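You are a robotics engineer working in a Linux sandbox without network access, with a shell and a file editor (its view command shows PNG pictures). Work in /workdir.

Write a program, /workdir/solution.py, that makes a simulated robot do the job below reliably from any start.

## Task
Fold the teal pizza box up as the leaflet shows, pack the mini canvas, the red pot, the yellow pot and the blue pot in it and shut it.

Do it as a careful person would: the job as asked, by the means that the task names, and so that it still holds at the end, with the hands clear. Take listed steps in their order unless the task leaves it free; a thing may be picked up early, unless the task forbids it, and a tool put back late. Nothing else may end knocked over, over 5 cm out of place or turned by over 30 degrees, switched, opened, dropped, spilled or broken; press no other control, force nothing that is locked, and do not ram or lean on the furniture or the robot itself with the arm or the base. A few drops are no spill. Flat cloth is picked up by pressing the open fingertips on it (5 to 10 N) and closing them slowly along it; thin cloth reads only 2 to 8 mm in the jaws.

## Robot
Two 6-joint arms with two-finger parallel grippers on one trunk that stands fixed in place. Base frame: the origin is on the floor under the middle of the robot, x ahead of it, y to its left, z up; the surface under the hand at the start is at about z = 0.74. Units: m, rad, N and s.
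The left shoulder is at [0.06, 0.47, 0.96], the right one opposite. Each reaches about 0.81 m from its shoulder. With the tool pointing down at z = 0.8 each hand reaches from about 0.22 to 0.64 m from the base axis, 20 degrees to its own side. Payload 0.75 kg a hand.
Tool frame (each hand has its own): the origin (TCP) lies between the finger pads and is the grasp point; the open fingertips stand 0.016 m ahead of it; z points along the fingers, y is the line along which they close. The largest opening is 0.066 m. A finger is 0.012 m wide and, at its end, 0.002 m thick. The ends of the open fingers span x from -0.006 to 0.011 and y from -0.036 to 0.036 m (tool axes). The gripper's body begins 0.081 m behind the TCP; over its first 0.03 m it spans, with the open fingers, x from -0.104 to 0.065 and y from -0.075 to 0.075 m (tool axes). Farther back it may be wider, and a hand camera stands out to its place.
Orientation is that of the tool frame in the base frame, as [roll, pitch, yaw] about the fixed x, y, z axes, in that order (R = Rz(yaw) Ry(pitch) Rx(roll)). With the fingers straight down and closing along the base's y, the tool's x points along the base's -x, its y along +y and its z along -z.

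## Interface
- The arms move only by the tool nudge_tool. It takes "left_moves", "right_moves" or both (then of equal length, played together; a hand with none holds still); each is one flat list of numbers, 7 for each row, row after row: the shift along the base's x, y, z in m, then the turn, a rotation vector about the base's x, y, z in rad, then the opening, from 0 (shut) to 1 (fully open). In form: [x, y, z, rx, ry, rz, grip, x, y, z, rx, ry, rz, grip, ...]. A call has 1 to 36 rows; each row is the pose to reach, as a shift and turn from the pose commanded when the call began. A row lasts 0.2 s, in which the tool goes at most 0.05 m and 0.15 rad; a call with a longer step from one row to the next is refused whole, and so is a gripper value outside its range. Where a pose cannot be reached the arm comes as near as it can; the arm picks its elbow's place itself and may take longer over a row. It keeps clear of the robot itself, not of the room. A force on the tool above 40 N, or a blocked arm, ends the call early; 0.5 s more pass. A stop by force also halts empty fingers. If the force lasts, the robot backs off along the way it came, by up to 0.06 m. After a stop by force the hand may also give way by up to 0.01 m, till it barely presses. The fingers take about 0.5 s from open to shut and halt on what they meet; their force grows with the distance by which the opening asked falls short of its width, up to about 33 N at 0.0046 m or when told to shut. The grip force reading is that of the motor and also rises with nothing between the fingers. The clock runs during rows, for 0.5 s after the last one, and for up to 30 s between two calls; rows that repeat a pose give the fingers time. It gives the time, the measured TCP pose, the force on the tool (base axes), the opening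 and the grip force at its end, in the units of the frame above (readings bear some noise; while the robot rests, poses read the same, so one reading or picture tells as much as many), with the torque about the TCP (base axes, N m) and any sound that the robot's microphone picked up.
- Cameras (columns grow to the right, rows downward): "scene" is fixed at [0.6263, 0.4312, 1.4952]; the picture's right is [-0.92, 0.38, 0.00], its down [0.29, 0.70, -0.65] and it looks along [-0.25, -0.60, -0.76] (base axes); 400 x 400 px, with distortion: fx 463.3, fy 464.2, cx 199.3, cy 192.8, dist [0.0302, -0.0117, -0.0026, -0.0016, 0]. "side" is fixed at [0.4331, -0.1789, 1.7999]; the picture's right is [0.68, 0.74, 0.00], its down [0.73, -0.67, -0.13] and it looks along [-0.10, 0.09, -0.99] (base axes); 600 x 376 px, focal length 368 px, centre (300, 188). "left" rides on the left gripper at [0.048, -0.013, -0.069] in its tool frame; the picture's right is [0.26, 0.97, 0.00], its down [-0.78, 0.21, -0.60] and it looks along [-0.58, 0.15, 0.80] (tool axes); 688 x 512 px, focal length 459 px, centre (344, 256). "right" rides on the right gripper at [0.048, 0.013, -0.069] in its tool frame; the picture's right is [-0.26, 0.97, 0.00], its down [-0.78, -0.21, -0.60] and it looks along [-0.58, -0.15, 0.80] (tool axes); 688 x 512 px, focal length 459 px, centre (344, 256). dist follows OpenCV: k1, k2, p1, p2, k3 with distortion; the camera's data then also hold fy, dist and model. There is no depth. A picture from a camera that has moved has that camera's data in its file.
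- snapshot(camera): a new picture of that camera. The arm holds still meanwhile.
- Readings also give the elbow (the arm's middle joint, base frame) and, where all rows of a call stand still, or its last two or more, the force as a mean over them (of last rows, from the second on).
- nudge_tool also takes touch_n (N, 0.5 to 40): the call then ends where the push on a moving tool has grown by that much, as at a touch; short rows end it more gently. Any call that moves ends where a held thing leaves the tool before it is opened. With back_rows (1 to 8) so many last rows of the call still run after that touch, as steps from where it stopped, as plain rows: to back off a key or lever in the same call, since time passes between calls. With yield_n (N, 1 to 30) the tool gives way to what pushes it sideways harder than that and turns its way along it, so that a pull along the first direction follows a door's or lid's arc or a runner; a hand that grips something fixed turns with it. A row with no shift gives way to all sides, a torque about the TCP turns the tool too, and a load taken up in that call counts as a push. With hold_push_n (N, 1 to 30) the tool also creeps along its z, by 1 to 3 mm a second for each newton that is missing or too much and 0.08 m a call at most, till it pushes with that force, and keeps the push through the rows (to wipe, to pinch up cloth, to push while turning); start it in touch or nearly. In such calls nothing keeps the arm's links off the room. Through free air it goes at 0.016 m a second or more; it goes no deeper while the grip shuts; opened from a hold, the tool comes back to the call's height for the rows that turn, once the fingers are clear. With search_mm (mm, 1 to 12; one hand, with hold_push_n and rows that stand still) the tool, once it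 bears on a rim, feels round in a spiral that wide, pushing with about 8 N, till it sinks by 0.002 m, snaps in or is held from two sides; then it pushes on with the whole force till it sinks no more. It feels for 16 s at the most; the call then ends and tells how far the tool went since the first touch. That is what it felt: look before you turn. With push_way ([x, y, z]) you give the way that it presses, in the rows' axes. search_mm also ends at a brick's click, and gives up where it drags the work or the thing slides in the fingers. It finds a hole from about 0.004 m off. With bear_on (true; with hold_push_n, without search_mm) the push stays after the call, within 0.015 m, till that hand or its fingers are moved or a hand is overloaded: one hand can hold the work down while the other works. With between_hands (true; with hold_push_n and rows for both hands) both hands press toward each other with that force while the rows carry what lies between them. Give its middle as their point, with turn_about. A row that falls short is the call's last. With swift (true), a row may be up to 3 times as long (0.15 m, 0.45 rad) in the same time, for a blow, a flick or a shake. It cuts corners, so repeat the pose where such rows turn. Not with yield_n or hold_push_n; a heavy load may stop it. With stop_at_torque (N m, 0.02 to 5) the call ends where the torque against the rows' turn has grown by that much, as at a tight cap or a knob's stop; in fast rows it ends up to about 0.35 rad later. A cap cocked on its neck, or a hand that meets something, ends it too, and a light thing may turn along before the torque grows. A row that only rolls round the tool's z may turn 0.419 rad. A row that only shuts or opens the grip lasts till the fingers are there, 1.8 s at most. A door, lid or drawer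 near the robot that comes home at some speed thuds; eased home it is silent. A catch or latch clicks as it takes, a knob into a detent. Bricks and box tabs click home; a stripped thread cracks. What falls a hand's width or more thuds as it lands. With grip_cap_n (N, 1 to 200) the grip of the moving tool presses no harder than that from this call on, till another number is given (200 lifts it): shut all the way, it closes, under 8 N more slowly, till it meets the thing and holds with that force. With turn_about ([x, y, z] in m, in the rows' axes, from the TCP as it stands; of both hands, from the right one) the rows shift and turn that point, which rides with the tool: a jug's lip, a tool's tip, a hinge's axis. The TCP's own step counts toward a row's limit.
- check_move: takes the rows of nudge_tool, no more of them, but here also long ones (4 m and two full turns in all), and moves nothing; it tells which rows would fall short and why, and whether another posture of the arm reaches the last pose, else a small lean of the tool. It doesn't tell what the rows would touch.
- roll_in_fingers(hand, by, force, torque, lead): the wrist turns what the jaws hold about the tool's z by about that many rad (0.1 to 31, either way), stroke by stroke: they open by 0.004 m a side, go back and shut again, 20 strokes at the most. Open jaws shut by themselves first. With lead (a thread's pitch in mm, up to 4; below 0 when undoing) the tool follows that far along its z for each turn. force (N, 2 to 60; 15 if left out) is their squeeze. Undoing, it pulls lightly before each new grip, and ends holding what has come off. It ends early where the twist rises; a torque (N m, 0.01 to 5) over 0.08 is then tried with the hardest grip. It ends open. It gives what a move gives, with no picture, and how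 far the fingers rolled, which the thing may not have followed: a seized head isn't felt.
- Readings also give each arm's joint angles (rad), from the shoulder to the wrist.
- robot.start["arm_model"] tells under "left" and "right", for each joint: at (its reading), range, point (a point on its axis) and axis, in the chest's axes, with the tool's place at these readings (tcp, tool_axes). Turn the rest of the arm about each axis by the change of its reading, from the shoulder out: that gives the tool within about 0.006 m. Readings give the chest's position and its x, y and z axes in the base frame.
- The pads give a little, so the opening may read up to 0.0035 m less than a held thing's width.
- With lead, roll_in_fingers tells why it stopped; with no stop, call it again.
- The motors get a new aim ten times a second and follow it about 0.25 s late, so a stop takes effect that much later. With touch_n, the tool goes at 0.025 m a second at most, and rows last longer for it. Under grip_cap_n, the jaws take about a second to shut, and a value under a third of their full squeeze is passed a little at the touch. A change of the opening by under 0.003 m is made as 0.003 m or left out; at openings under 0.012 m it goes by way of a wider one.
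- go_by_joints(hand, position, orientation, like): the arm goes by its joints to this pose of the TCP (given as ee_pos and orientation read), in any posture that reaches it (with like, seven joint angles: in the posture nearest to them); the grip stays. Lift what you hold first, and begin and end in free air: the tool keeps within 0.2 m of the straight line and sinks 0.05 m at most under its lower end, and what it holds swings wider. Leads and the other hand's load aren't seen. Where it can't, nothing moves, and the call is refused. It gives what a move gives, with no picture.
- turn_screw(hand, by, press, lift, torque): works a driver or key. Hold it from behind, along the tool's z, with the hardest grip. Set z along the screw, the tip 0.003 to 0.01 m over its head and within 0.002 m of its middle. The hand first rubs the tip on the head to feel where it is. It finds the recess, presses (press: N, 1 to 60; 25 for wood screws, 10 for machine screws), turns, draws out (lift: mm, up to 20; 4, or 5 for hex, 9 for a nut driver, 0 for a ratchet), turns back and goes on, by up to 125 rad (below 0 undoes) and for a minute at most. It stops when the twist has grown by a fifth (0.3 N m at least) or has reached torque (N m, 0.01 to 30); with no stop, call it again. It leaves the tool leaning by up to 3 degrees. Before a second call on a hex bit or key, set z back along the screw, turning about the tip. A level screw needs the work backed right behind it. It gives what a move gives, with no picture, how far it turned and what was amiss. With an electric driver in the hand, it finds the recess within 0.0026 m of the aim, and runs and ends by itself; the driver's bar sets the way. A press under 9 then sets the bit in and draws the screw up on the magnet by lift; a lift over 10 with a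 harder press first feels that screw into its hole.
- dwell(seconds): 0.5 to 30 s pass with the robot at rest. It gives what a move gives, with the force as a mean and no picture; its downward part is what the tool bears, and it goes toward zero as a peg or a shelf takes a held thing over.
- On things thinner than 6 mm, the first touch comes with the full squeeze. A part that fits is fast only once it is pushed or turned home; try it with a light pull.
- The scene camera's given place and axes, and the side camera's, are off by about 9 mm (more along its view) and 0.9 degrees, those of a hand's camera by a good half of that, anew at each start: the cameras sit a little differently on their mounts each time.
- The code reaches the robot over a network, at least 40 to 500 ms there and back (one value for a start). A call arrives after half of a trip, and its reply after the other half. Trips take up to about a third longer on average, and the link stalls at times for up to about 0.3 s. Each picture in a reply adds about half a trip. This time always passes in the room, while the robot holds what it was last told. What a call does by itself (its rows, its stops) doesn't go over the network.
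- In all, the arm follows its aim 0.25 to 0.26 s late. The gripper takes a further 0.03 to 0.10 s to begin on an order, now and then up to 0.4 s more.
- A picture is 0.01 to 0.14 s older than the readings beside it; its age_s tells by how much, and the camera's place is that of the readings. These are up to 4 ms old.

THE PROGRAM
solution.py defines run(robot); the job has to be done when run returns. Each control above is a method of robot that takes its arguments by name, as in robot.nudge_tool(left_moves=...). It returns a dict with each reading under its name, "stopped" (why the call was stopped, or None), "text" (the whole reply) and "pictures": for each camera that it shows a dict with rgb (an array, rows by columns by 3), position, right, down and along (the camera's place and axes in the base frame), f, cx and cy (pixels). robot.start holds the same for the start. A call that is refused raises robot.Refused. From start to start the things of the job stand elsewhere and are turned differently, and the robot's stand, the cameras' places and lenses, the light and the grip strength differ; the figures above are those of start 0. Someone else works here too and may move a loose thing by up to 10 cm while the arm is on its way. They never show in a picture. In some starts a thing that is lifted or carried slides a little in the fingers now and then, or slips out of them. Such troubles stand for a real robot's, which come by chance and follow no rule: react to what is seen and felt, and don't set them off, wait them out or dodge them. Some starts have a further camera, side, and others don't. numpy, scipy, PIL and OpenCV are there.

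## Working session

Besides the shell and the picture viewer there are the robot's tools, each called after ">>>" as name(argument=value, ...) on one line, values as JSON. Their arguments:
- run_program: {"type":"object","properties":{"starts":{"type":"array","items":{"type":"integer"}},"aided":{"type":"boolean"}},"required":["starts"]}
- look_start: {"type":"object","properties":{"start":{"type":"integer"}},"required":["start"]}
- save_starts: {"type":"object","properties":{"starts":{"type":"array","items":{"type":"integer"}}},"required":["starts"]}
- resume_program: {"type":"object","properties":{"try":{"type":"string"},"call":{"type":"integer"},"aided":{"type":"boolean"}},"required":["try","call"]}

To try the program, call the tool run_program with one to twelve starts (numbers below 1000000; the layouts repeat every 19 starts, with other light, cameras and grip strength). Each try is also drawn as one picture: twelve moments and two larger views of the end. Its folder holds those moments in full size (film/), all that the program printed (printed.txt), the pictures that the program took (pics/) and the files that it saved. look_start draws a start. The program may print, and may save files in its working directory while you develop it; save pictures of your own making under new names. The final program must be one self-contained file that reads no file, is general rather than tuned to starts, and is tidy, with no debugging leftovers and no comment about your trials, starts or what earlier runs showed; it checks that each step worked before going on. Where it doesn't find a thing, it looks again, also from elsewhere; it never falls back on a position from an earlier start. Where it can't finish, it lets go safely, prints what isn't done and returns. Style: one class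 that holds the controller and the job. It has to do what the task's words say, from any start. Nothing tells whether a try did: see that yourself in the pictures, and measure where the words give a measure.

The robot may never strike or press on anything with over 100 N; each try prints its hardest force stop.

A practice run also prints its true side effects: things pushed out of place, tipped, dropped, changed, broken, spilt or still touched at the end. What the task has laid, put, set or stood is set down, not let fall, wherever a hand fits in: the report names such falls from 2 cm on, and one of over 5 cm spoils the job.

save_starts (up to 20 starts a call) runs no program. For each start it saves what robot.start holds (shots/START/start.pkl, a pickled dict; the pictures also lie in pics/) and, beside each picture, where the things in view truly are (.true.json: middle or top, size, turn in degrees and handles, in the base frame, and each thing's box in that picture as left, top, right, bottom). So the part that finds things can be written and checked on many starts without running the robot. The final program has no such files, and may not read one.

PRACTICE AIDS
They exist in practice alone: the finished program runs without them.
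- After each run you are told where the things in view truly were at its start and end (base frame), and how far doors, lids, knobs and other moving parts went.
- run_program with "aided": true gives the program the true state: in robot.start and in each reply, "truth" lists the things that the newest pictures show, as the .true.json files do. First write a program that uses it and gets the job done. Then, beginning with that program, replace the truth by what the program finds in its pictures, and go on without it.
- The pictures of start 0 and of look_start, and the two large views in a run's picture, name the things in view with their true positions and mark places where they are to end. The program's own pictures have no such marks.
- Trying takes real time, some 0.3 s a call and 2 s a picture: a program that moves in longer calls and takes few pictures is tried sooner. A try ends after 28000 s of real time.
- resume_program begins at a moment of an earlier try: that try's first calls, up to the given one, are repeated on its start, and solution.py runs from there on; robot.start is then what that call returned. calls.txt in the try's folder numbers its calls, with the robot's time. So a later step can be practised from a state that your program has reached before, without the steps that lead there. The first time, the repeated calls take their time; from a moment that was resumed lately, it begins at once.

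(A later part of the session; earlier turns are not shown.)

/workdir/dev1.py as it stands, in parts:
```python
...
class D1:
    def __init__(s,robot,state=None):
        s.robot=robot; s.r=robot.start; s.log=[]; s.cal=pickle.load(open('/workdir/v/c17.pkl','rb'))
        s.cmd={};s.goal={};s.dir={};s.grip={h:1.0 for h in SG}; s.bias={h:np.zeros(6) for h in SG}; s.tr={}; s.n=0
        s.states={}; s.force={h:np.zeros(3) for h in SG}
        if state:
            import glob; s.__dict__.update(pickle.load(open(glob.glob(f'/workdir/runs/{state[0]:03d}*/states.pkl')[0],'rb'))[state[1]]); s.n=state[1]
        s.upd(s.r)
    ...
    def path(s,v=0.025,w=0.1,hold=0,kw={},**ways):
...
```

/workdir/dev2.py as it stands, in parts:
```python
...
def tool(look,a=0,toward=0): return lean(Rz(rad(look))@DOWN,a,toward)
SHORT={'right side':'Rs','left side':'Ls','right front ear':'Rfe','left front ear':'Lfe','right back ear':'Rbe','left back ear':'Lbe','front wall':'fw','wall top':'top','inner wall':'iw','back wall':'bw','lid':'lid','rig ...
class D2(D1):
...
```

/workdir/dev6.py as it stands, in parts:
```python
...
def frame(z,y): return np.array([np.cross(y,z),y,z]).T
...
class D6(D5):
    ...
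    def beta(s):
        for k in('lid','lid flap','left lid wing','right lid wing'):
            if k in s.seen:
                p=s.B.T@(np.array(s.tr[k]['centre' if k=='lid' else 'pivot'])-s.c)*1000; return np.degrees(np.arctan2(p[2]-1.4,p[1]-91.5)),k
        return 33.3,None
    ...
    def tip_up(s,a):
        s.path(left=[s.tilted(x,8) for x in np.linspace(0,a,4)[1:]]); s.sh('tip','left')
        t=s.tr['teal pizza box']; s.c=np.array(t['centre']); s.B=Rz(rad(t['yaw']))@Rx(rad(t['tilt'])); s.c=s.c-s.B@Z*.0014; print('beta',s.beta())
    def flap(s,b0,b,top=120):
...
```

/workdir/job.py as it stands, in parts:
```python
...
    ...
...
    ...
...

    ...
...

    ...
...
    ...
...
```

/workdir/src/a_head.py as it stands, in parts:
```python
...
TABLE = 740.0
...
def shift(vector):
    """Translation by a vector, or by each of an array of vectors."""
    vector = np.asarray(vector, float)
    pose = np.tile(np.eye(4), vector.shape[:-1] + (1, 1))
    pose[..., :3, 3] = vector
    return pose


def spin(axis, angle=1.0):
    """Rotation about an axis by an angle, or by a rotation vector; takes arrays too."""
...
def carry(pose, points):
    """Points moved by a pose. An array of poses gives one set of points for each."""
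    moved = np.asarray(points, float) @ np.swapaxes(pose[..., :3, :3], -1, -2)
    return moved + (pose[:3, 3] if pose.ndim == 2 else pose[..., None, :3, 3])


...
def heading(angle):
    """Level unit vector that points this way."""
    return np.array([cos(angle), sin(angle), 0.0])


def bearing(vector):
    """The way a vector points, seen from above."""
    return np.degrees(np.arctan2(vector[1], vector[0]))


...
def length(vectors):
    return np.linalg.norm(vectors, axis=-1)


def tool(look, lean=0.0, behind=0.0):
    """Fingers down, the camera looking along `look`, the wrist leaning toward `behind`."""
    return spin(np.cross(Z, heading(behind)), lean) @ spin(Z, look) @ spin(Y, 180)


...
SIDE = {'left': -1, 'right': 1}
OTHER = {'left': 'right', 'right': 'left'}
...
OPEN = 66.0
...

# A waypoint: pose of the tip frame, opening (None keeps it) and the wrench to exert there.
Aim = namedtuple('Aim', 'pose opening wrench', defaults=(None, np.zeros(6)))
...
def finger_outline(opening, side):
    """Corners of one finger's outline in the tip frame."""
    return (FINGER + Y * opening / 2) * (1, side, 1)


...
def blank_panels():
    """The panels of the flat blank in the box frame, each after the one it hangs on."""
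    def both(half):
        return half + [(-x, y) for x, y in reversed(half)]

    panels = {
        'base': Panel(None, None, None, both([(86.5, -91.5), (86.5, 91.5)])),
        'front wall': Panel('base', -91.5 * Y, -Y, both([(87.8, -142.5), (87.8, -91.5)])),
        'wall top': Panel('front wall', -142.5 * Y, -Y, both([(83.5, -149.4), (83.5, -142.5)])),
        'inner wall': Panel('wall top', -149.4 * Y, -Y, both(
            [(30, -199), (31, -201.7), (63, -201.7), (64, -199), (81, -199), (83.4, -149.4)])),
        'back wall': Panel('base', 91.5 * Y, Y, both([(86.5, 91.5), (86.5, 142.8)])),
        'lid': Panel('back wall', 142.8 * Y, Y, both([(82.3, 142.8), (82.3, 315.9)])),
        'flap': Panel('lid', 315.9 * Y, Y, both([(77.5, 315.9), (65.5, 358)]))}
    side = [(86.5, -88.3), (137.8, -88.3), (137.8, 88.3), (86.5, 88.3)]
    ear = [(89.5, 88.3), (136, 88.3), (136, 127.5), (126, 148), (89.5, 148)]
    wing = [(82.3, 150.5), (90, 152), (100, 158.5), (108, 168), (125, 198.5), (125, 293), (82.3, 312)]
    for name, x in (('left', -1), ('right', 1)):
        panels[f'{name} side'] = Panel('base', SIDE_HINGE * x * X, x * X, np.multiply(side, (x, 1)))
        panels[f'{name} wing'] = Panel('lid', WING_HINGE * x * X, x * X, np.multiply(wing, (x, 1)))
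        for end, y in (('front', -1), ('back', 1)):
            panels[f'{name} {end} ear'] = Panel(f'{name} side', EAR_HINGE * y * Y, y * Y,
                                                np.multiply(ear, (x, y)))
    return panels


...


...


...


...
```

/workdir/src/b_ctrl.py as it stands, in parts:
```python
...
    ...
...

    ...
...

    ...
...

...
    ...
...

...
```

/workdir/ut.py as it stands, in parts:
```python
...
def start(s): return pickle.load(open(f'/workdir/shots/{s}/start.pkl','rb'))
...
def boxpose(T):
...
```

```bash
EDGES, DOTS, RINGS = blank_edges(4), blank_dots(15), blank_rings(40)

# Layout of the filter's state. A hand has six joint offsets, a shift of its shoulder and the
# error of its camera's mount; a fixed camera has the error of its pose. JITTER is the part of
# the error that belongs to one picture alone. BOX holds x, y, z, two tilts and the turn.
ERRORS = {'left': slice(0, 15), 'right': slice(15, 30), 'scene': slice(30, 36), 'side': slice(36, 42)}
JITTER, BOX = slice(42, 48), slice(48, 54)
CREASE = {name: 54 + k for k, name in enumerate(list(PANELS)[1:])}
STATE_SIZE = 54 + len(CREASE)


def box_pose(states):
    box = states[..., BOX]
    return shift(box[..., :3]) @ spin(Z, box[..., 5]) @ spin(X, box[..., 3]) @ spin(Y, box[..., 4])


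def panel_poses(states):
    """For each panel, the pose that takes its middle plane from the flat blank into the room."""
    poses = {'base': box_pose(states) @ shift(HALF_CARD * Z)}
    for name, index in CREASE.items():
        panel = PANELS[name]
        poses[name] = poses[panel.parent] @ about(panel.hinge, np.cross(panel.outward, Z),
                                                  states[..., index])
    return np.stack(list(poses.values()), -3)


def on_panels(poses, panels, points):
    """Points of the flat blank, each moved with its panel."""
    chosen = poses[..., panels, :3, :]
    return (chosen[..., :3] @ points[..., None])[..., 0] + chosen[..., 3]


def first_face(poses, eye, points):
    """How far along the line of sight to each point (1 is at the point) card is first met."""
    inverse = np.linalg.inv(poses)
    start = carry(inverse, eye[None])
    way = carry(inverse, points) - start
    far = (np.sign(start[..., 2]) * HALF_CARD - start[..., 2]) / (way[..., 2] + 1e-9)
    hit = (far > 0) & (panel_at(start + far[..., None] * way) == np.arange(len(poses))[:, None])
    return np.where(hit, far, np.inf).min(0)


# ------------------------------------------------------------------------------- pictures

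def project(picture, points):
    """Pixels of points that are given in the camera's own axes."""
    depth = np.maximum(points[..., 2], 5.0)
    x, y = points[..., 0] / depth, points[..., 1] / depth
    if 'dist' in picture:
        k1, k2, p1, p2, k3 = picture['dist']
        r2 = np.minimum(x * x + y * y, 1.0)
        gain = 1 + r2 * (k1 + r2 * (k2 + r2 * k3))
        x, y = (x * gain + 2 * p1 * x * y + p2 * (r2 + 2 * x * x),
                y * gain + 2 * p2 * x * y + p1 * (r2 + 2 * y * y))
    return np.stack([picture['f'] * x + picture['cx'],
                     picture.get('fy', picture['f']) * y + picture['cy']], -1)


def sample(image, pixels):
    """Values of an image at an array of pixels; zero outside it."""
    flat = np.float32(np.clip(pixels, -9, 9999)).reshape(-1, 2)
    padded = np.resize(flat, (len(flat) // 1000 + 1, 1000, 2))
    values = cv2.remap(image, padded, None, cv2.INTER_LINEAR).reshape(-1, *image.shape[2:])
    return values[:len(flat)].reshape(pixels.shape[:-1] + image.shape[2:])


def tealness(rgb):
    """About 0.4 on the card, 0 on grey things and below 0 on wood and on the cut edges."""
    red, green, blue = np.moveaxis(cv2.GaussianBlur(np.float32(rgb), (0, 0), 0.8), -1, 0)
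    return (green - red - np.maximum(blue - 1.2 * green, 0)) / (green + red + 8)


class Setback(Exception):
    """A move or a step did not go as planned; it may be tried again."""


class Unfinished(Exception):
    """The job can't be carried on."""
E
cat > b_ctrl.py <<'E'


class PizzaBoxJob:
    """The controller of the two arms, their eyes and the job."""

    def __init__(self, robot):
        self.robot = robot
        self.reading = robot.start
        self.sounds = ''
        self.mean = np.zeros(STATE_SIZE)
        self.cov = np.zeros((STATE_SIZE, STATE_SIZE))
        for camera, place in ERRORS.items():
            arm = [0.03] * 6 + [3] * 3 + [5] * 3 + [0.5] * 3
            self.assume(place, 0, arm if camera in SIDE else [9, 9, 16, 0.9, 0.9, 0.9])
        self.frame = np.eye(4)
        self.arms = {hand: SimpleNamespace(opening=OPEN) for hand in SIDE}
        for hand in SIDE:
            self.lose_track(hand)
        self.places = {}

    # --------------------------------------------------------------------------- controller

    def call(self, control, **arguments):
        """Use one of the robot's controls and keep its readings and sounds."""
        try:
            reply = getattr(self.robot, control)(**arguments)
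        except self.robot.Refused as refusal:
            raise Setback(f'{control} was refused: {refusal}') from None
        if 'left_ee_pos' in reply:
            self.reading = reply
        self.sounds += ' '.join(re.findall(r'heard:.*', reply['text']))
        return reply

    def joints(self, hand):
        return np.delete(self.reading[f'{hand}_joint angles'], 2)

    def width(self, hand):
        return self.reading[f'{hand}_opening'] * 1000

    def squeeze(self, hand):
        return self.reading[f'{hand}_finger_force']

    def tcp(self, hand, joints, states):
        """Where the TCP truly is at these joint readings."""
        errors = states[..., ERRORS[hand]]
        return shift(errors[..., 6:9]) @ arm_frames(hand, joints + errors[..., :6])[-1]

    def tip(self, hand):
        """Where the tip frame is now."""
        return self.tcp(hand, self.joints(hand), self.mean) @ TIP

    def goal(self, hand):
        """Where the tip frame was last sent."""
        return self.tcp(hand, self.arms[hand].joints, self.mean) @ TIP

    def posture(self, hand, pose, margin=0.0):
        """The joint readings that bring the tip frame to a pose, or None."""
        errors = self.mean[ERRORS[hand]]
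        joints = arm_joints(hand, shift(-errors[6:9]) @ pose @ np.linalg.inv(TIP))
        if joints is None:
            return None
        joints = joints - errors[:6]
        inside = (joints > JOINT_LOW + margin).all() and (joints < JOINT_HIGH - margin).all()
        return joints if inside else None

    def reaches(self, hand, *poses):
        return all(self.posture(hand, pose, 0.04) is not None for pose in poses)

    def need_posture(self, hand, pose):
        joints = self.posture(hand, pose)
        if joints is None:
            raise Setback(f'the {hand} hand does not reach {pose[:3, 3].round()}')
        return joints

    def lose_track(self, hand):
        """Carry on from the readings: at the start and after a stop the command isn't known."""
        arm = self.arms[hand]
        arm.joints = self.joints(hand)
        arm.sent = arm_frames(hand, arm.joints + joint_lag(hand, arm.joints)[0])[-1]
        arm.sense, arm.bias, arm.wrench = np.zeros((3, 6))
        arm.adrift = True

    def anchor(self, hand):
        """In free air, set the command outright so that it is known again."""
        arm = self.arms[hand]
        tcp = arm_frames(hand, arm.joints + joint_lag(hand, arm.joints)[0])[-1]
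        self.call('go_by_joints', hand=hand, position=(tcp[:3, 3] / 1000).tolist(),
                  orientation=Rotation.from_matrix(tcp[:3, :3]).as_euler('xyz').tolist(),
                  like=np.insert(arm.joints, 2, 0).tolist())
        arm.sent, arm.adrift = tcp, False
        arm.sense, arm.bias = np.zeros((2, 6))

    def command(self, hand, joints, opening, wrench):
        """The row that takes the soft joints to these readings, against friction and load."""
        arm = self.arms[hand]
        travel = joints - arm.joints
        sense = np.clip(arm.sense + travel / 0.001, -1, 1)
        arm.bias = arm.bias * np.exp(-abs(travel) / 0.05) * (sense * arm.sense > 0)
        arm.joints, arm.sense, arm.opening, arm.wrench = joints, sense, opening, wrench
        lag, friction = joint_lag(hand, joints, wrench)
        return arm_frames(hand, joints + lag + friction * sense + arm.bias)[-1], opening

    def send(self, rows, loaded=False, **options):
        """Play rows of (TCP command, opening) for one or both hands."""
        count = len(next(iter(rows.values())))
        done = 0
        while done < count:
            batch, ends = self.batch({hand: rows[hand][done:] for hand in rows})
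            moves = {}
            for hand, part in batch.items():
                steps = [(*difference(self.arms[hand].sent, pose), opening) for pose, opening in part]
                moves[f'{hand}_moves'] = np.ravel(
                    [(*offset / 1000, *np.radians(turn), np.clip(opening / OPEN, 0, 1))
                     for offset, turn, opening in steps]).tolist()
            stopped = self.call('nudge_tool', **moves, **options)['stopped']
            if not stopped:
                for hand, part in batch.items():
                    self.arms[hand].sent = part[-1][0]
                done += ends[-1]
            elif 'held thing' in stopped and not loaded:
                for hand in rows:
                    now = self.joints(hand)
                    self.arms[hand].sent = arm_frames(hand, now + joint_lag(hand, now)[0])[-1]
                    self.arms[hand].adrift = True
                row = re.search(r'row (\d+)', stopped)
                done += max(ends[min(int(row.group(1)), len(ends)) - 1] - 1, 0) if row else 0
                loaded = (options.pop('repeats', 0) or 0) > 8
            else:
                for hand in rows:
                    self.lose_track(hand)
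                raise Setback(stopped)

    def batch(self, rows):
        """As many of the rows as go in one call, long steps split; and how many each completes."""
        batch, ends = {hand: [] for hand in rows}, []
        last = {hand: self.arms[hand].sent for hand in rows}
        for done, row in enumerate(zip(*rows.values())):
            steps = [difference(last[hand], pose) for hand, (pose, _) in zip(rows, row)]
            parts = int(max(max(length(offset) / 48, length(turn) / 8.4) for offset, turn in steps)) + 1
            for hand, (pose, opening) in zip(rows, row):
                batch[hand] += [(between(last[hand], pose, k / parts), opening) for k in range(1, parts + 1)]
                last[hand] = pose
            ends += [done] * (parts - 1) + [done + 1]
            if len(ends) >= 36:
                break
        return {hand: part[:36] for hand, part in batch.items()}, ends[:36]

    def move_both(self, ways, step=25, turn=6, wait=0, **options):
        """Take hands through their aims together, along straight lines, so far in each row."""
        tracks = {hand: [] for hand in ways}
        last = {hand: Aim(self.goal(hand), self.arms[hand].opening, self.arms[hand].wrench) for hand in ways}
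        for aims in zip(*ways.values()):
            aims = {hand: aim if aim.opening is not None else aim._replace(opening=last[hand].opening)
                    for hand, aim in zip(ways, aims)}
            count = 1
            for hand, aim in aims.items():
                offset, twist = difference(last[hand].pose, aim.pose)
                count = max(count, length(offset) / step, length(twist) / turn,
                            abs(aim.opening - last[hand].opening) / 23,
                            length(aim.wrench[:3] - last[hand].wrench[:3]) / 3)
            count = int(np.ceil(count - 1e-6))
            for hand, aim in aims.items():
                start = last[hand]
                for part in np.arange(1, count + 1) / count:
                    tracks[hand].append((self.need_posture(hand, between(start.pose, aim.pose, part)),
                                         start.opening + (aim.opening - start.opening) * part,
                                         start.wrench + (aim.wrench - start.wrench) * part))
            last = aims
        self.send({hand: [self.command(hand, *point) for point in track + track[-1:] * wait]
                   for hand, track in tracks.items()}, **options)

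    def move(self, hand, *aims, **options):
        self.move_both({hand: aims}, **options)

    def glide(self, hand, aim, **options):
        """Go to an aim through free air, turning each joint evenly."""
        arm = self.arms[hand]
        if arm.adrift and not options:
            self.anchor(hand)
        end = self.need_posture(hand, aim.pose)
        opening = arm.opening if aim.opening is None else aim.opening
        track = np.linspace(arm.joints, end, int(abs(end - arm.joints).max() / 0.1) + 2)[1:]
        self.send({hand: [self.command(hand, joints, opening, aim.wrench) for joints in track]}, **options)

    def settle(self, *hands):
        """Make up what the joints still lack to their goal."""
        rows = {}
        for hand in hands:
            arm = self.arms[hand]
            if length(difference(self.tip(hand), self.goal(hand))[0]) > 1.2:
                lack = arm.joints - self.joints(hand)
                far, behind = abs(lack) > 0.0015, lack * arm.sense > 0.9 * abs(lack)
                arm.bias = np.where(far, np.where(behind, arm.bias + lack, 0), arm.bias)
                arm.sense = np.where(far, np.sign(lack), arm.sense)
                rows[hand] = [self.command(hand, arm.joints, arm.opening, arm.wrench)]
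        if rows:
            self.send(rows)

    def rise(self, hand, height, opening=None, **options):
        """Ease off and go straight up, till the tips are at least so high over the table."""
        pose = self.goal(hand)
        self.move(hand, Aim(shift(4 * Z) @ pose, opening),
                  Aim(shift(max(TABLE + height - pose[2, 3], 4) * Z) @ pose), **options)

    def pause(self, seconds):
        self.call('dwell', seconds=seconds)

    def at(self, point, turn, opening=None, force=(0, 0, 0), torque=(0, 0, 0)):
        """An aim that is given in the working frame."""
        axes = self.frame[:3, :3]
        return Aim(self.frame @ shift(point) @ turn, opening, np.r_[axes @ force, axes @ torque])

    def finger_at(self, point, turn, toward, opening, grip=None, **load):
        """An aim that puts the end of one finger, the one lying that way, on a point."""
        offset = np.sign(turn[:3, 1] @ toward) * turn[:3, 1] * opening / 2
        return self.at(point - offset, turn, opening if grip is None else grip, **load)

    def leaning(self, hand, point, look, limit=50, margin=0):
        """The most upright pose in which the tips reach a point, or None."""
        behind = bearing(SHOULDER[hand] - point)
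        for lean in np.arange(0, limit + 1, 5):
            turn = tool(look, lean, behind)
            if self.reaches(hand, shift(point - margin * heading(behind)) @ turn):
                return shift(point) @ turn
        return None
E
cat > c_see.py <<'E'

    # --------------------------------------------------------------------------- the filter

    def assume(self, place, value, spread):
        """Replace what is known of a part of the state."""
        index = np.atleast_1d(np.arange(STATE_SIZE)[place])
        self.cov[index, :] = self.cov[:, index] = 0
        self.mean[index] = value
        self.cov[index, index] = np.square(spread)

    def disturb(self, distance, turn):
        """Allow for the box having slid on the table."""
        index = BOX.start + np.array([0, 1, 5])
        self.cov[index, index] += np.square([distance, distance, turn])

    def expect(self, angles, spread):
        for name, angle in angles.items():
            self.assume(CREASE[name], angle, spread)

    def angle(self, name):
        return self.mean[CREASE[name]]

    def doubt(self, name):
        return np.sqrt(self.cov[CREASE[name], CREASE[name]])

    def view(self, camera, reply=None):
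        """A picture, with its teal parts and the parts that the hand's own fingers leave free."""
        picture = (reply or self.call('snapshot', camera=camera))['pictures'][camera]
        view = SimpleNamespace(camera=camera, picture=picture, teal=tealness(picture['rgb']))
        if camera in SIDE:
            view.joints, view.opening = self.joints(camera), self.width(camera)
        self.mask_fingers(view)
        return view

    def mask_fingers(self, view):
        view.free = np.ones(view.teal.shape, np.float32)
        view.free[2:-2, 2:-2] += 1
        view.free -= 1
        if view.camera in SIDE:
            errors = np.sqrt(np.diag(self.cov)[ERRORS[view.camera]][9:12])
            for side in (-1, 1):
                outline = finger_outline(view.opening, side)
                outline[[0, 4]] += (outline[[0, 4]] - outline[[1, 3]]) * 0.4
                pixels = np.int32(project(view.picture, carry(self.tip_in_camera(view, self.mean), outline)))
                cv2.fillConvexPoly(view.free, cv2.convexHull(pixels), 0)
                cv2.polylines(view.free, [pixels], False, 0, int(14 + 12 * errors.min()))

    def tip_in_camera(self, view, states):
        mount = CAMERA_MOUNT[view.camera] @ rigid(states[..., ERRORS[view.camera]][..., 9:])
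        return np.linalg.inv(mount) @ TIP

    def camera_pose(self, view, states):
        errors = states[..., ERRORS[view.camera]]
        if view.camera in SIDE:
            return (self.tcp(view.camera, view.joints, states) @ rigid(states[..., JITTER])
                    @ CAMERA_MOUNT[view.camera] @ rigid(errors[..., 9:]))
        picture, given = view.picture, np.eye(4)
        given[:3] = np.c_[picture['right'], picture['down'], picture['along'], picture['position'] * 1000]
        return given @ rigid(errors)

    def pixels(self, view, points):
        """Where points of the room show in a picture."""
        return project(view.picture, carry(np.linalg.inv(self.camera_pose(view, self.mean)), points))

    def panels_in_camera(self, view, states):
        return np.linalg.inv(self.camera_pose(view, states))[..., None, :, :] @ panel_poses(states)

    def evidence(self, view):
        """For each pixel, how much it speaks for card (1) or against it (-1)."""
        dark = view.picture['rgb'].max(-1) < 60
        against = np.where(view.teal < -0.06, 1.0, np.where(dark, 0.1, 0.4))
        return np.float32(np.where(view.teal > 0.1, 1.0, -against) * view.free)

    def silhouettes(self, view, states, shrink):
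        """The box as the picture would show it in each of these states, drawn small."""
        poses = self.panels_in_camera(view, states)
        rings = [np.int32(np.clip(project(view.picture, carry(poses[:, k], ring)), -4000, 4000) * 16 / shrink - 6)
                 for k, ring in enumerate(RINGS)]
        for outlines in zip(*rings):
            drawing = np.zeros(np.array(view.teal.shape) // shrink, np.uint8)
            for outline in outlines:
                cv2.fillPoly(drawing, [outline], 1, shift=4)
            yield drawing

    def visible_edges(self, view, state):
        """Pairs of points along the edges where card should show against something else."""
        poses = self.panels_in_camera(view, state)
        eye = np.linalg.inv(poses)[EDGES.panel, :3, 3]
        points = EDGES.points + np.sign(eye[:, 2:]) * HALF_CARD * Z
        sight = (eye - points) / length(eye - points)[:, None]
        probe = np.maximum(length(eye - points) * 2.5 / view.picture['f'], 1)[:, None] * EDGES.normals
        inside, outside = (first_face(poses, np.zeros(3), on_panels(poses, EDGES.panel, points + probe * k))
                           for k in (-1, 1))
        cut_shows = EDGES.cut & ((sight * EDGES.normals).sum(1) * 2 * HALF_CARD > length(probe))
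        seen = on_panels(poses, EDGES.panel, points)
        keep = ((abs(inside - 1) < 0.01) & (abs(sight[:, 2]) > 0.25) & (seen[:, 2] > 40)
                & (np.isinf(outside) | cut_shows & (outside > 1.02))
                & (sample(view.free, project(view.picture, seen)) > 0.99))
        along = np.cross(Z, EDGES.normals) * np.sign(eye[:, 2:])
        return EDGES.panel[keep], np.stack([points, points + along])[:, keep]

    def edge_offsets(self, view, pixels, normals, radius, card):
        """How far along each normal the nearest strong end of the teal lies, and how strong it is."""
        offsets = np.arange(-np.ceil(radius.max()) - 3, np.ceil(radius.max()) + 4)
        line = pixels[:, None] + normals[:, None] * offsets[:, None]
        teal = sample(view.teal, line)
        inner, outer = teal[:, :-4], teal[:, 4:]
        strength = np.clip((inner - outer) / 0.3, 0, None) * (inner > 0.08) * (outer < 0.08)
        if card:
            free = sample(view.free, line)
            strength *= free[:, :-4] * free[:, 4:] * np.clip(0.3 - outer / 0.06, 0.3, 1)
        drop = np.maximum(teal[:, 1:-3] - teal[:, 3:-1], 0)
        offsets = offsets[2:-2]
        score = np.minimum(strength, 1) * drop * np.exp(-np.square(offsets / radius[:, None]))
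        best = np.clip((score * (abs(offsets) <= radius[:, None])).argmax(1), 1, len(offsets) - 2)
        rows, near = np.arange(len(pixels))[:, None], best[:, None] + (-1, 0, 1)
        weights = np.square(drop[rows, near]) + 1e-9
        found = (offsets[near] * weights).sum(1) / weights.sum(1)
        return found, np.minimum(strength[rows[:, 0], best], 1) * (abs(found) <= radius)

    def root(self):
        """Matrix that turns independent unit errors into errors of the state."""
        values, vectors = np.linalg.eigh(self.cov)
        return (vectors * np.sqrt(np.abs(values)))[:, values > 1e-10]

    def fit_edges(self, view, edges_of, root, guess, card=True):
        """Fit edges of the model to a picture. Gives the state, its covariance and the match."""
        radius = None
        for _ in range(9):
            state = self.mean + root @ guess
            place, noise = edges_of(state)
            if len(noise) < 12:
                return None
            ends = project(view.picture, place(state))
            normals = (ends[1] - ends[0])[:, ::-1] * (-1, 1)
            normals /= length(normals)[:, None] + 1e-9
            moved = project(view.picture, place(state + 0.01 * root.T))[:, 0]
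            slopes = ((moved - ends[0]) * normals).sum(-1).T / 0.01
            radius = (min(2.5 * np.percentile(length(slopes), 90), 20 if card else 70)
                      if radius is None else radius * 0.7)
            reach = np.clip(3 * length(slopes), 4, max(radius, 4))
            found, strength = self.edge_offsets(view, ends[0], normals, reach, card)
            target = found + slopes @ guess
            for scale in (1, 0.5, 0.3):
                miss = target - slopes @ guess
                weights = strength / (1 + np.square(miss / (reach * scale))) ** 2 / np.square(noise)
                information = np.eye(len(guess)) + slopes.T @ (slopes * weights[:, None])
                guess = np.linalg.solve(information, slopes.T @ (weights * target))
        matched = (strength > 0.15) & (abs(target - slopes @ guess) < 2.5)
        return SimpleNamespace(mean=self.mean + root @ guess, cov=root @ np.linalg.solve(information, root.T),
                               matched=matched.sum(), share=matched.mean(), surprise=length(guess))

    def fit_outline(self, view, root):
        """Search the likely states for one whose silhouette covers the teal of the picture."""
        def dots(states):
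            seen = on_panels(self.panels_in_camera(view, states), DOTS.panel, DOTS.points)
            return project(view.picture, seen)

        pixels = dots(self.mean)
        shown = sample(view.free, pixels) > 0
        slopes = (dots(self.mean + 0.01 * root.T) - pixels)[:, shown].reshape(root.shape[1], -1) / 0.01
        ways, sizes, _ = np.linalg.svd(slopes / np.sqrt(shown.sum() + 1), full_matrices=False)
        ways = ways[:, sizes > 1.5]
        if not ways.size:
            return np.zeros(root.shape[1])
        shrink = 4 if view.camera in SIDE else 2
        evidence = cv2.resize(self.evidence(view), np.flip(view.teal.shape) // shrink, interpolation=cv2.INTER_AREA)
        random = np.random.default_rng(0)
        centre, spread = np.zeros(ways.shape[1]), np.eye(ways.shape[1]) * 1.5
        for _ in range(9):
            trials = np.vstack([centre, random.multivariate_normal(centre, spread, 160)])
            drawings = self.silhouettes(view, self.mean + trials @ (root @ ways).T, shrink)
            scores = np.array([np.vdot(evidence, drawing) for drawing in drawings]) - 6 * length(trials) ** 2
            best = trials[np.argsort(-scores)[:20]]
            spread = 0.15 * spread + 0.85 * (best - centre).T @ (best - centre) / len(best)
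            centre = best.mean(0)
        return ways @ centre

    def absorb(self, view):
        """Update the state from the box's edges in a picture. Tells whether they fitted."""
        def edges_of(state):
            panels, ends = self.visible_edges(view, state)

            def place(states):
                return on_panels(self.panels_in_camera(view, states)[..., None, :, :, :], panels, ends)
            return place, np.hypot(1.5 * view.picture['f'] / length(place(state)[0]), 1.5)

        self.assume(JITTER, 0, [0.7] * 3 + [0.2] * 3)
        root = self.root()
        fits = [self.fit_edges(view, edges_of, root, guess)
                for guess in (np.zeros(root.shape[1]), self.fit_outline(view, root))]
        fit = max(filter(None, fits), key=lambda fit: fit.matched - fit.surprise ** 2 / 2, default=None)
        self.last_fit = fit
        fitted = fit is not None and fit.matched >= 20 and fit.share > 0.45
        if fitted:
            self.mean, self.cov = fit.mean, fit.cov
        self.assume(JITTER, 0, 0)
        return fitted

    def absorb_fingers(self, view):
        """Update the camera's mount from the open fingers, which show against the card."""
        ends = []
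        for side in (-1, 1):
            corners = finger_outline(view.opening, side)
            for start, end, reach in ((1, 0, 0.5), (2, 3, 1), (3, 4, 0.5)):
                way = corners[end] - corners[start]
                points = corners[start] + np.linspace(0.1, 0.9, 10)[:, None] * way * reach
                ends.append([points, points + way / length(way) * side * (end - start)])
        ends = np.concatenate(ends, 1)

        def place(states):
            return carry(self.tip_in_camera(view, states)[..., None, :, :], ends)

        root = self.root()
        fit = self.fit_edges(view, lambda state: (place, np.full(ends.shape[1], 3.0)), root,
                             np.zeros(root.shape[1]), card=False)
        self.last_fit = fit
        if fit.share > 0.6:
            self.mean, self.cov = fit.mean, fit.cov
            self.mask_fingers(view)
        return fit.share > 0.6

    def search_box(self, views, centre, spans):
        """Find the box, folded as it is believed to be, by trying places and turns on a grid."""
        state = self.mean.copy()
        state[BOX] = 0, 0, TABLE, 0, 0, 0
        dots = on_panels(panel_poses(state), DOTS.panel, DOTS.points)[::2]
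        maps = [cv2.GaussianBlur(self.evidence(view), (0, 0), 3) for view in views]
        for steps in ((20, 20, 8), (5, 5, 2)):
            grid = np.stack(np.meshgrid(*(middle + np.arange(-span, span + 1, step) for middle, span, step
                                          in zip(centre, spans, steps))), -1).reshape(-1, 3)
            scores = []
            for part in np.array_split(grid, len(grid) // 500 + 1):
                points = carry(shift(part * (1, 1, 0)) @ spin(Z, part[:, 2]), dots)
                scores += list(sum(sample(evidence, self.pixels(view, points)).mean(1)
                                   for view, evidence in zip(views, maps)))
            centre, spans = grid[np.argmax(scores)], steps
        self.assume(BOX, (centre[0], centre[1], TABLE, 0, 0, centre[2]), (25, 25, 0.3, 0.05, 0.05, 5))
        return max(scores)
E
cat > /workdir/mk.sh <<'E'
cd /workdir; cat src/*.py > job.py
E
cd /workdir; sh mk.sh; python3 - <<'E'
import time; t=time.time()
from job import *
import ut, dev0, dev1
print(time.time()-t, len(EDGES.points), len(DOTS.points), sum(map(len,RINGS)))
q=np.array([.9,.7,1.2,.3,1.2,.5])
for h in SIDE:
    p,R=dev0.fk(h,q); T=arm_frames(h,q)[-1]; print(abs(T[:3,3]-p*1000).max(),abs(T[:3,:3]-R).max(),abs(arm_joints(h,T)-q).max())
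    F=np.array([3,-2,-10,.1,.2,-.3]); c,b=dev1.D1.band(None,h,q); print(dev1.D1.push(None,h,q,F)-c,b); print(*joint_lag(h,q,F*[1,1,1,1e3,1e3,1e3]))
class Rb: pass
for s in range(19):
    r=Rb(); r.start=ut.start(s); j=PizzaBoxJob(r); t=time.time()
    V=[j.view(c,r.start) for c in r.start['pictures']]
    sc=j.search_box(V,(400,-100,0),(200,240,176)); b=ut.boxpose(ut.truth(s)); m=j.mean[BOX]
    V=[v for v in V if v.camera!='side']; sc2=j.search_box(V,(400,-100,0),(200,240,176)); m2=j.mean[BOX]
    print(s,round(sc,2),round(sc2,2),(m2[:2]-b[:2]*1000).round(),round(wrap(m2[5]-np.degrees(b[2]))),round(time.time()-t,1))
E
```

```text
0.22883820533752441 1525 605 195
2.2737367544323206e-13 2.220446049250313e-16 6.661338147750939e-16
[-0.0112 -0.0028  0.0001 -0.0641 -0.0107 -0.0227] [0.005  0.0124 0.0075 0.0025 0.0023 0.0046]
[-0.0112 -0.0028  0.0002 -0.0641 -0.0107 -0.0227] [0.005  0.0123 0.0075 0.0025 0.0023 0.0046]
2.2737367544323206e-13 2.220446049250313e-16 6.661338147750939e-16
[-0.052  -0.0022  0.0034 -0.0828 -0.0036  0.0313] [0.005  0.0124 0.0075 0.0025 0.0023 0.0046]
[-0.052  -0.0022  0.0035 -0.0828 -0.0036  0.0313] [0.005  0.0123 0.0075 0.0025 0.0023 0.0046]
0 0.9 0.46 [ 20. -12.] 3 1.5
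1 2.25 1.37 [-10.  12.] -2 1.6
2 0.91 0.37 [10. 11.] 4 1.2
3 0.65 0.47 [21. 27.] -1 1.4
4 2.09 1.3 [5. 3.] 1 1.7
5 2.16 1.39 [  5. -22.] 0 1.5
6 1.64 0.92 [-3. 21.] 2 1.4
7 1.32 1.22 [-23.  15.] 0 1.6
8 1.58 1.07 [11.  9.] 6 1.5
9 2.0 1.12 [ -3. -20.] 0 1.6
10 0.96 0.71 [ -1. -12.] 1 1.7
11 1.53 0.93 [-11. -12.] -1 1.8
12 0.91 0.65 [-4. -1.] -3 1.9
13 0.9 0.68 [24. -9.] 5 1.9
14 1.67 1.33 [-14.  11.] -1 2.0
15 2.19 1.38 [12.  4.] -1 1.6
16 2.05 1.34 [29. -7.] 3 1.6
17 2.27 1.6 [22. 22.] -3 2.0
18 2.19 1.46 [20. 17.] -3 1.7
```

```bash
cd /workdir; cat > src/d_look.py <<'E'

    # --------------------------------------------------------------------------- looking

    def park(self, hand):
        """Take a hand up and aside, where it is out of the other's way."""
        if length(self.goal(hand)[:3, 3] - REST[hand]) > 20:
            self.rise(hand, 130)
            self.glide(hand, Aim(shift(REST[hand]) @ tool(20 * SIDE[hand])))

    def peer(self, hand, target, look, height, lean=0, roll=0):
        """Take a picture of a point over the open fingers, from as near this pose as is safe."""
        target = np.asarray(target, float)
        point = target + height * (Z - heading(look) * np.tan(np.radians(SIGHT + lean)))
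        for _ in range(20):
            pose = shift(point) @ spin(heading(look), roll) @ tool(look, lean, look + 180)
            if inside(AIRSPACE, point) and self.reaches(hand, pose):
                break
            point = point + 0.1 * (REST[hand] - point) * (1, 1, 0)
            sight = target - point
            if length(sight[:2]) > 30:
                look = bearing(sight)
            lean = np.clip(np.degrees(np.arctan2(length(sight[:2]), height)) - SIGHT, -20, 30)
        if length(self.goal(OTHER[hand])[:2, 3] - point[:2]) < 280 and not self.arms[OTHER[hand]].busy:
            self.park(OTHER[hand])
        self.glide(hand, Aim(pose, OPEN))
        self.move(hand, Aim(pose))
        return self.view(hand)

    def in_room(self, x, y, z=0):
        """A point of the box frame."""
        return carry(box_pose(self.mean), (x, y, z))

    def find_blank(self):
        views = [self.view(camera, self.robot.start) for camera in self.robot.start['pictures']]
        for hand in SIDE:
            self.park(hand)
        views.append(self.view('scene'))
        self.search_box(views, (400, -100, 0), (200, 240, 176))
E
python3 - <<'E'
import re
p='/workdir/src/a_head.py'; t=open(p).read()
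t=t.replace('''# A waypoint:''','''SIGHT = 28.0  # how far ahead of the fingers' line the camera sees past their ends
REST = {hand: np.array([310.0, -270.0 * side, 970.0]) for hand, side in SIDE.items()}
# Where the tips may hover: in front of the robot's beam and short of the back of the table.
AIRSPACE = [(260, 450), (540, 450), (540, -220), (350, -420), (260, -420)]

# A waypoint:''')
t=t.replace('''def tool(look,''','''def inside(polygon, point, margin=0.0):
    """Whether a point, seen from above, lies so far inside a polygon."""
    return cv2.pointPolygonTest(np.float32(polygon), (float(point[0]), float(point[1])), True) >= margin


def tool(look,''')
open(p,'w').write(t)
p='/workdir/src/b_ctrl.py'; t=open(p).read()
t=t.replace("SimpleNamespace(opening=OPEN)","SimpleNamespace(opening=OPEN, busy=False)")
open(p,'w').write(t)
E
sh mk.sh
cat > jd.py <<'E'
import sys,pickle,copy,time,glob,traceback
from job import *
import job,ut
SH={'right side':'Rs','left side':'Ls','right front ear':'Rfe','left front ear':'Lfe','right back ear':'Rbe','left back ear':'Lbe','front wall':'fw','wall top':'top','inner wall':'iw','back wall':'bw','lid':'lid','right wing':'Rw','left wing':'Lw','flap':'flap'}
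def tname(n): return n.replace('teal pizza box ','').replace('lid wing','wing').replace('lid flap','flap')
class Dev(PizzaBoxJob):
    def __init__(s,robot,state=None):
        s.n=0; s.tr={}; s.fresh={}; s.views=[]; s.states={}
        super().__init__(robot)
        if state:
            S=pickle.load(open(glob.glob(f'/workdir/runs/{state[0]:03d}*/states.pkl')[0],'rb')); s.__dict__.update(S[state[1]])
        s.upd(robot.start)
    def upd(s,r):
        if r.get('truth'): s.fresh={tname(t['name']):t for t in r['truth']}; s.tr.update(s.fresh)
    def call(s,control,**k):
        r=super().call(control,**k); s.n+=1; s.upd(r)
        x=[l for l in r['text'].split('\n') if 'reach' in l or 'heard' in l or 'short' in l]
        if r.get('stopped') or x: print('  !!',s.n,r.get('stopped'),x)
        return r
    def view(s,camera,reply=None):
        v=super().view(camera,reply); v.n=s.n
        s.views.append(dict(camera=camera,picture=v.picture,joints=getattr(v,'joints',None),opening=getattr(v,'opening',None),truth=copy.deepcopy(s.tr),fresh=list(s.fresh),n=s.n,mean=s.mean.copy(),cov=s.cov.copy()))
        return v
    def store(s):
        s.states[s.n]=copy.deepcopy({k:v for k,v in s.__dict__.items() if k not in('robot','views','states','reading','last_fit')}); pickle.dump(s.states,open('states.pkl','wb'))
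    def dump(s):
        for v in s.views:
            if 'rgb' in v['picture']: v['picture']=dict(v['picture']); v['jpg']=cv2.imencode('.png',v['picture'].pop('rgb'))[1]
        pickle.dump(s.views,open('views.pkl','wb'))
def load(run):
    V=pickle.load(open(glob.glob(f'/workdir/runs/{run:03d}*/views.pkl')[0],'rb'))
    for v in V: v['picture']['rgb']=cv2.imdecode(v.pop('jpg'),1)
    return V
class Off(PizzaBoxJob):
    "offline replay"
    def __init__(s):
        class R: start=ut.start(17)
        super().__init__(R)
    def mk(s,d):
        v=SimpleNamespace(camera=d['camera'],picture=d['picture'],teal=tealness(d['picture']['rgb']),joints=d['joints'],opening=d['opening']); s.mask_fingers(v); return v
    def draw(s,v,g=.7):
        im=(255*(v.picture['rgb']/255)**g).astype(np.uint8); pn,e=s.visible_edges(v,s.mean)
        for u in project(v.picture,on_panels(s.panels_in_camera(v,s.mean),pn,e[0])): cv2.circle(im,tuple(np.int32(u*8).tolist()),12,(255,255,0),-1,shift=3)
        if v.camera in SIDE:
            for k in(-1,1): cv2.polylines(im,[np.int32(project(v.picture,carry(s.tip_in_camera(v,s.mean),finger_outline(v.opening,k))))],False,(255,0,255))
        return im
def truebox(T):
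    b=ut.boxpose({('teal pizza box '+k if 'teal' not in k else k).replace(' flap',' lid flap'):t for k,t in T.items()}); return np.array([b[0]*1000,b[1]*1000,np.degrees(b[2])])
E
cat > solution.py <<'E'
import sys; sys.path.insert(0,'/workdir')
from jd import *
def run(robot):
    s=Dev(robot); s.find_blank(); yaw=s.mean[BOX][5]
    try:
        for h in ('right','left'):
            k=SIDE[h]; y=0 if h=='left' else 60
            for (bx,by),look,H,lean,roll in (((0,y),50*k,200,0,0),((0,y),60*k,100,0,0),((60,y),0,130,-15,15),((-60,y),90*k,130,15,-15),((0,y),130*k,150,0,0),((0,y+50*k),-30*k,150,0,0),((0,y),-90*k,120,-10,0),((0,y),50*k,60,25,0)):
                s.peer(h,s.in_room(bx,by),look,H,lean,roll)
        for t,look in (((560,0),-20),((540,200),0),((380,300),70)): s.peer('left',(*t,TABLE),look,220)
        s.park('left'); s.peer('right',(560,-60,TABLE),30,220)
    finally: s.dump()
E
```

```text
(no output)
```

>>> run_program(starts=[19,20,21,22,23,26,29,31,32,33], aided=true)

```text
start 19: the program ran to its end; ended at 130 s after 72 calls; force stops 0; side effects: none; picture: runs/063_start19/film.png
truly, at the start (base frame, m): teal pizza box middle [0.285, -0.173, 0.741], turned 147.0 degrees; mini canvas middle [0.594, -0.101, 0.749], turned 26.0 degrees; teal pizza box inside top [0.284, -0.175, 0.743], turned 147.0 degrees; red pot middle [0.593, 0.11, 0.75], turned -42.0 degrees; yellow pot middle [0.407, 0.128, 0.75], turned 27.0 degrees; blue pot middle [0.509, 0.05, 0.75], turned -168.0 degrees; teal pizza box left side middle [0.378, -0.235, 0.741], turned to 0.0 degrees (shut 90.0, open 0.0); teal pizza box left front ear middle [0.443, -0.137, 0.741], turned to -0.0 degrees (shut 90.0, open 0.0); teal pizza box front wall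 middle [0.349, -0.075, 0.741], turned to -0.0 degrees (shut 90.0, open 0.0); teal pizza box left back ear middle [0.314, -0.332, 0.741], turned to 0.0 degrees (shut 90.0, open 0.0); teal pizza box wall top middle [0.365, -0.051, 0.741], turned to -0.0 degrees (shut 90.0, open 0.0); teal pizza box inner wall middle [0.381, -0.027, 0.741], turned to 0.0 degrees (shut 90.0, open 0.0); teal pizza box back wall middle [0.22, -0.271, 0.741], turned to -0.0 degrees (shut 90.0, open 0.0); leaflet middle [0.645, -0.4, 0.873], turned -126.0 degrees; teal pizza box right side middle [0.191, -0.111, 0.741], turned to 0.0 degrees (shut 90.0, open 0.0); teal pizza box right front ear middle [0.256, -0.013, 0.741], turned to -0.0 degrees (shut 90.0, open 0.0)
truly, at the end (base frame, m): teal pizza box middle [0.285, -0.173, 0.741], turned 147.0 degrees; mini canvas middle [0.594, -0.101, 0.749], turned 26.0 degrees; teal pizza box inside top [0.284, -0.175, 0.743], turned 147.0 degrees; red pot middle [0.593, 0.11, 0.75], turned -42.0 degrees; yellow pot middle [0.407, 0.128, 0.75], turned 27.0 degrees; blue pot middle [0.509, 0.05, 0.75], turned -168.0 degrees; teal pizza box left front ear middle [0.443, -0.137, 0.741], turned to -0.0 degrees (shut 90.0, open 0.0); teal pizza box wall top middle [0.365, -0.051, 0.741], turned to -0.0 degrees (shut 90.0, open 0.0); teal pizza box inner wall middle [0.381, -0.027, 0.741], turned to 0.0 degrees (shut 90.0, open 0.0); teal pizza box front wall middle [0.349, -0.075, 0.741], turned to -0.0 degrees (shut 90.0, open 0.0); teal pizza box left side middle [0.378, -0.235, 0.741], turned to 0.0 degrees (shut 90.0, open 0.0); teal pizza box right front ear middle [0.256, -0.013, 0.741], turned to -0.0 degrees (shut 90.0, open 0.0); teal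 pizza box left back ear middle [0.314, -0.332, 0.741], turned to 0.0 degrees (shut 90.0, open 0.0); teal pizza box right side middle [0.191, -0.111, 0.741], turned to 0.0 degrees (shut 90.0, open 0.0); leaflet middle [0.645, -0.4, 0.873], turned -126.0 degrees; teal pizza box back wall middle [0.22, -0.271, 0.741], turned to -0.0 degrees (shut 90.0, open 0.0)
truly, parts that move: teal pizza box left side turns from 90 (shut) to 0 (open) degrees: 0 at the start, 0 to 0 on the way, 0 at the end; teal pizza box left front ear turns from 90 (shut) to 0 (open) degrees: -0 at the start, -0 to -0 on the way, -0 at the end; teal pizza box front wall turns from 90 (shut) to 0 (open) degrees: -0 at the start, -0 to -0 on the way, -0 at the end; teal pizza box left back ear turns from 90 (shut) to 0 (open) degrees: 0 at the start, 0 to 0 on the way, 0 at the end; teal pizza box wall top turns from 90 (shut) to 0 (open) degrees: -0 at the start, -0 to -0 on the way, -0 at the end; teal pizza box inner wall turns from 90 (shut) to 0 (open) degrees: 0 at the start, 0 to 0 on the way, 0 at the end; teal pizza box back wall turns from 90 (shut) to 0 (open) degrees: -0 at the start, -0 to -0 on the way, -0 at the end; teal pizza box right side turns from 90 (shut) to 0 (open) degrees: 0 at the start, 0 to 0 on the way, 0 at the end

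start 20: the program ran to its end; ended at 107 s after 71 calls; force stops 0; side effects: none; picture: runs/063_start20/film.png
truly, at the start (base frame, m): teal pizza box middle [0.4, -0.052, 0.741], turned -169.0 degrees; mini canvas middle [0.441, 0.362, 0.749], turned 84.0 degrees; teal pizza box inside top [0.4, -0.054, 0.743], turned -169.0 degrees; red pot middle [0.559, 0.237, 0.75], turned 165.0 degrees; yellow pot middle [0.314, 0.322, 0.75], turned -98.0 degrees; blue pot middle [0.449, 0.219, 0.75], turned -108.0 degrees; teal pizza box right side middle [0.29, -0.075, 0.741], turned to 0.0 degrees (shut 90.0, open 0.0); teal pizza box right front ear middle [0.267, 0.04, 0.741], turned to -0.0 degrees (shut 90.0, open 0.0); teal pizza box front wall middle [0.376, 0.063, 0.741], turned to -0.0 degrees (shut 90.0, open 0.0); teal pizza box right back ear middle [0.313, -0.189, 0.741], turned to 0.0 degrees (shut 90.0, open 0.0); teal pizza box wall top middle [0.371, 0.091, 0.741], turned to -0.0 degrees (shut 90.0, open 0.0); teal pizza box inner wall middle [0.365, 0.119, 0.741], turned to 0.0 degrees (shut 90.0, open 0.0); teal pizza box back wall middle [0.423, -0.167, 0.741], turned to -0.0 degrees (shut 90.0, open 0.0); teal pizza box left side middle [0.51, -0.03, 0.741], turned to 0.0 degrees (shut 90.0, open 0.0); teal pizza box left front ear middle [0.486, 0.085, 0.741], turned to -0.0 degrees (shut 90.0, open 0.0); teal pizza box right lid wing middle [0.346, -0.301, 0.741], turned to 0.0 degrees (shut 90.0, open 0.0)
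truly, at the end (base frame, m): teal pizza box middle [0.4, -0.052, 0.741], turned -169.0 degrees; mini canvas middle [0.441, 0.362, 0.749], turned 84.0 degrees; teal pizza box inside top [0.4, -0.054, 0.743], turned -169.0 degrees; red pot middle [0.559, 0.237, 0.75], turned 165.0 degrees; yellow pot middle [0.314, 0.322, 0.75], turned -98.0 degrees; blue pot middle [0.449, 0.219, 0.75], turned -108.0 degrees; teal pizza box back wall middle [0.423, -0.167, 0.741], turned to -0.0 degrees (shut 90.0, open 0.0); teal pizza box left back ear middle [0.533, -0.145, 0.741], turned to 0.0 degrees (shut 90.0, open 0.0); teal pizza box left side middle [0.51, -0.03, 0.741], turned to 0.0 degrees (shut 90.0, open 0.0); teal pizza box lid middle [0.445, -0.277, 0.741], turned to 0.0 degrees (shut 90.0, open 0.0); teal pizza box left lid wing middle [0.546, -0.26, 0.741], turned to 0.0 degrees (shut 90.0, open 0.0); teal pizza box right back ear middle [0.313, -0.189, 0.741], turned to 0.0 degrees (shut 90.0, open 0.0); teal pizza box inner wall middle [0.365, 0.119, 0.741], turned to 0.0 degrees (shut 90.0, open 0.0); teal pizza box right side middle [0.29, -0.075, 0.741], turned to 0.0 degrees (shut 90.0, open 0.0); teal pizza box front wall middle [0.376, 0.063, 0.741], turned to -0.0 degrees (shut 90.0, open 0.0); teal pizza box wall top middle [0.371, 0.091, 0.741], turned to -0.0 degrees (shut 90.0, open 0.0)
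truly, parts that move: teal pizza box right side turns from 90 (shut) to 0 (open) degrees: 0 at the start, 0 to 0 on the way, 0 at the end; teal pizza box right front ear turns from 90 (shut) to 0 (open) degrees: -0 at the start, -0 to -0 on the way, -0 at the end; teal pizza box front wall turns from 90 (shut) to 0 (open) degrees: -0 at the start, -0 to -0 on the way, -0 at the end; teal pizza box right back ear turns from 90 (shut) to 0 (open) degrees: 0 at the start, 0 to 0 on the way, 0 at the end; teal pizza box wall top turns from 90 (shut) to 0 (open) degrees: -0 at the start, -0 to -0 on the way, -0 at the end; teal pizza box inner wall turns from 90 (shut) to 0 (open) degrees: 0 at the start, 0 to 0 on the way, 0 at the end; teal pizza box back wall turns from 90 (shut) to 0 (open) degrees: -0 at the start, -0 to -0 on the way, -0 at the end; teal pizza box left side turns from 90 (shut) to 0 (open) degrees: 0 at the start, 0 to 0 on the way, 0 at the end

start 21: the program ran to its end; ended at 95 s after 71 calls; force stops 0; side effects: none; picture: runs/063_start21/film.png
truly, at the start (base frame, m): teal pizza box middle [0.31, -0.181, 0.741], turned 157.0 degrees; mini canvas middle [0.603, 0.239, 0.749], turned -50.0 degrees; teal pizza box inside top [0.309, -0.182, 0.743], turned 157.0 degrees; red pot middle [0.364, 0.129, 0.75], turned 47.0 degrees; yellow pot middle [0.526, 0.153, 0.75], turned 160.0 degrees; blue pot middle [0.455, 0.03, 0.75], turned -26.0 degrees; teal pizza box right front ear middle [0.254, -0.028, 0.741], turned to -0.0 degrees (shut 90.0, open 0.0); teal pizza box right side middle [0.207, -0.136, 0.741], turned to 0.0 degrees (shut 90.0, open 0.0); teal pizza box front wall middle [0.357, -0.073, 0.741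], turned to -0.0 degrees (shut 90.0, open 0.0); teal pizza box wall top middle [0.368, -0.047, 0.741], turned to -0.0 degrees (shut 90.0, open 0.0); teal pizza box inner wall middle [0.38, -0.021, 0.741], turned to 0.0 degrees (shut 90.0, open 0.0); teal pizza box right back ear middle [0.161, -0.243, 0.741], turned to 0.0 degrees (shut 90.0, open 0.0); teal pizza box left front ear middle [0.46, -0.118, 0.741], turned to -0.0 degrees (shut 90.0, open 0.0); teal pizza box left side middle [0.413, -0.226, 0.741], turned to 0.0 degrees (shut 90.0, open 0.0); teal pizza box back wall middle [0.263, -0.288, 0.741], turned to -0.0 degrees (shut 90.0, open 0.0); teal pizza box left back ear middle [0.366, -0.333, 0.741], turned to 0.0 degrees (shut 90.0, open 0.0)
truly, at the end (base frame, m): teal pizza box middle [0.31, -0.181, 0.741], turned 157.0 degrees; mini canvas middle [0.603, 0.239, 0.749], turned -50.0 degrees; teal pizza box inside top [0.309, -0.182, 0.743], turned 157.0 degrees; red pot middle [0.364, 0.129, 0.75], turned 47.0 degrees; yellow pot middle [0.526, 0.153, 0.75], turned 160.0 degrees; blue pot middle [0.455, 0.03, 0.75], turned -26.0 degrees; teal pizza box left front ear middle [0.46, -0.118, 0.741], turned to -0.0 degrees (shut 90.0, open 0.0); teal pizza box left side middle [0.413, -0.226, 0.741], turned to 0.0 degrees (shut 90.0, open 0.0); teal pizza box front wall middle [0.357, -0.073, 0.741], turned to -0.0 degrees (shut 90.0, open 0.0); teal pizza box wall top middle [0.368, -0.047, 0.741], turned to -0.0 degrees (shut 90.0, open 0.0); teal pizza box inner wall middle [0.38, -0.021, 0.741], turned to 0.0 degrees (shut 90.0, open 0.0); teal pizza box right front ear middle [0.254, -0.028, 0.741], turned to -0.0 degrees (shut 90.0, open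 0.0); teal pizza box left back ear middle [0.366, -0.333, 0.741], turned to 0.0 degrees (shut 90.0, open 0.0); teal pizza box right side middle [0.207, -0.136, 0.741], turned to 0.0 degrees (shut 90.0, open 0.0); teal pizza box back wall middle [0.263, -0.288, 0.741], turned to -0.0 degrees (shut 90.0, open 0.0); leaflet middle [0.68, -0.37, 0.873], turned -135.0 degrees
truly, parts that move: teal pizza box right front ear turns from 90 (shut) to 0 (open) degrees: -0 at the start, -0 to -0 on the way, -0 at the end; teal pizza box right side turns from 90 (shut) to 0 (open) degrees: 0 at the start, 0 to 0 on the way, 0 at the end; teal pizza box front wall turns from 90 (shut) to 0 (open) degrees: -0 at the start, -0 to -0 on the way, -0 at the end; teal pizza box wall top turns from 90 (shut) to 0 (open) degrees: -0 at the start, -0 to -0 on the way, -0 at the end; teal pizza box inner wall turns from 90 (shut) to 0 (open) degrees: 0 at the start, 0 to 0 on the way, 0 at the end; teal pizza box right back ear turns from 90 (shut) to 0 (open) degrees: 0 at the start, 0 to 0 on the way, 0 at the end; teal pizza box left front ear turns from 90 (shut) to 0 (open) degrees: -0 at the start, -0 to -0 on the way, -0 at the end; teal pizza box left side turns from 90 (shut) to 0 (open) degrees: 0 at the start, 0 to 0 on the way, 0 at the end

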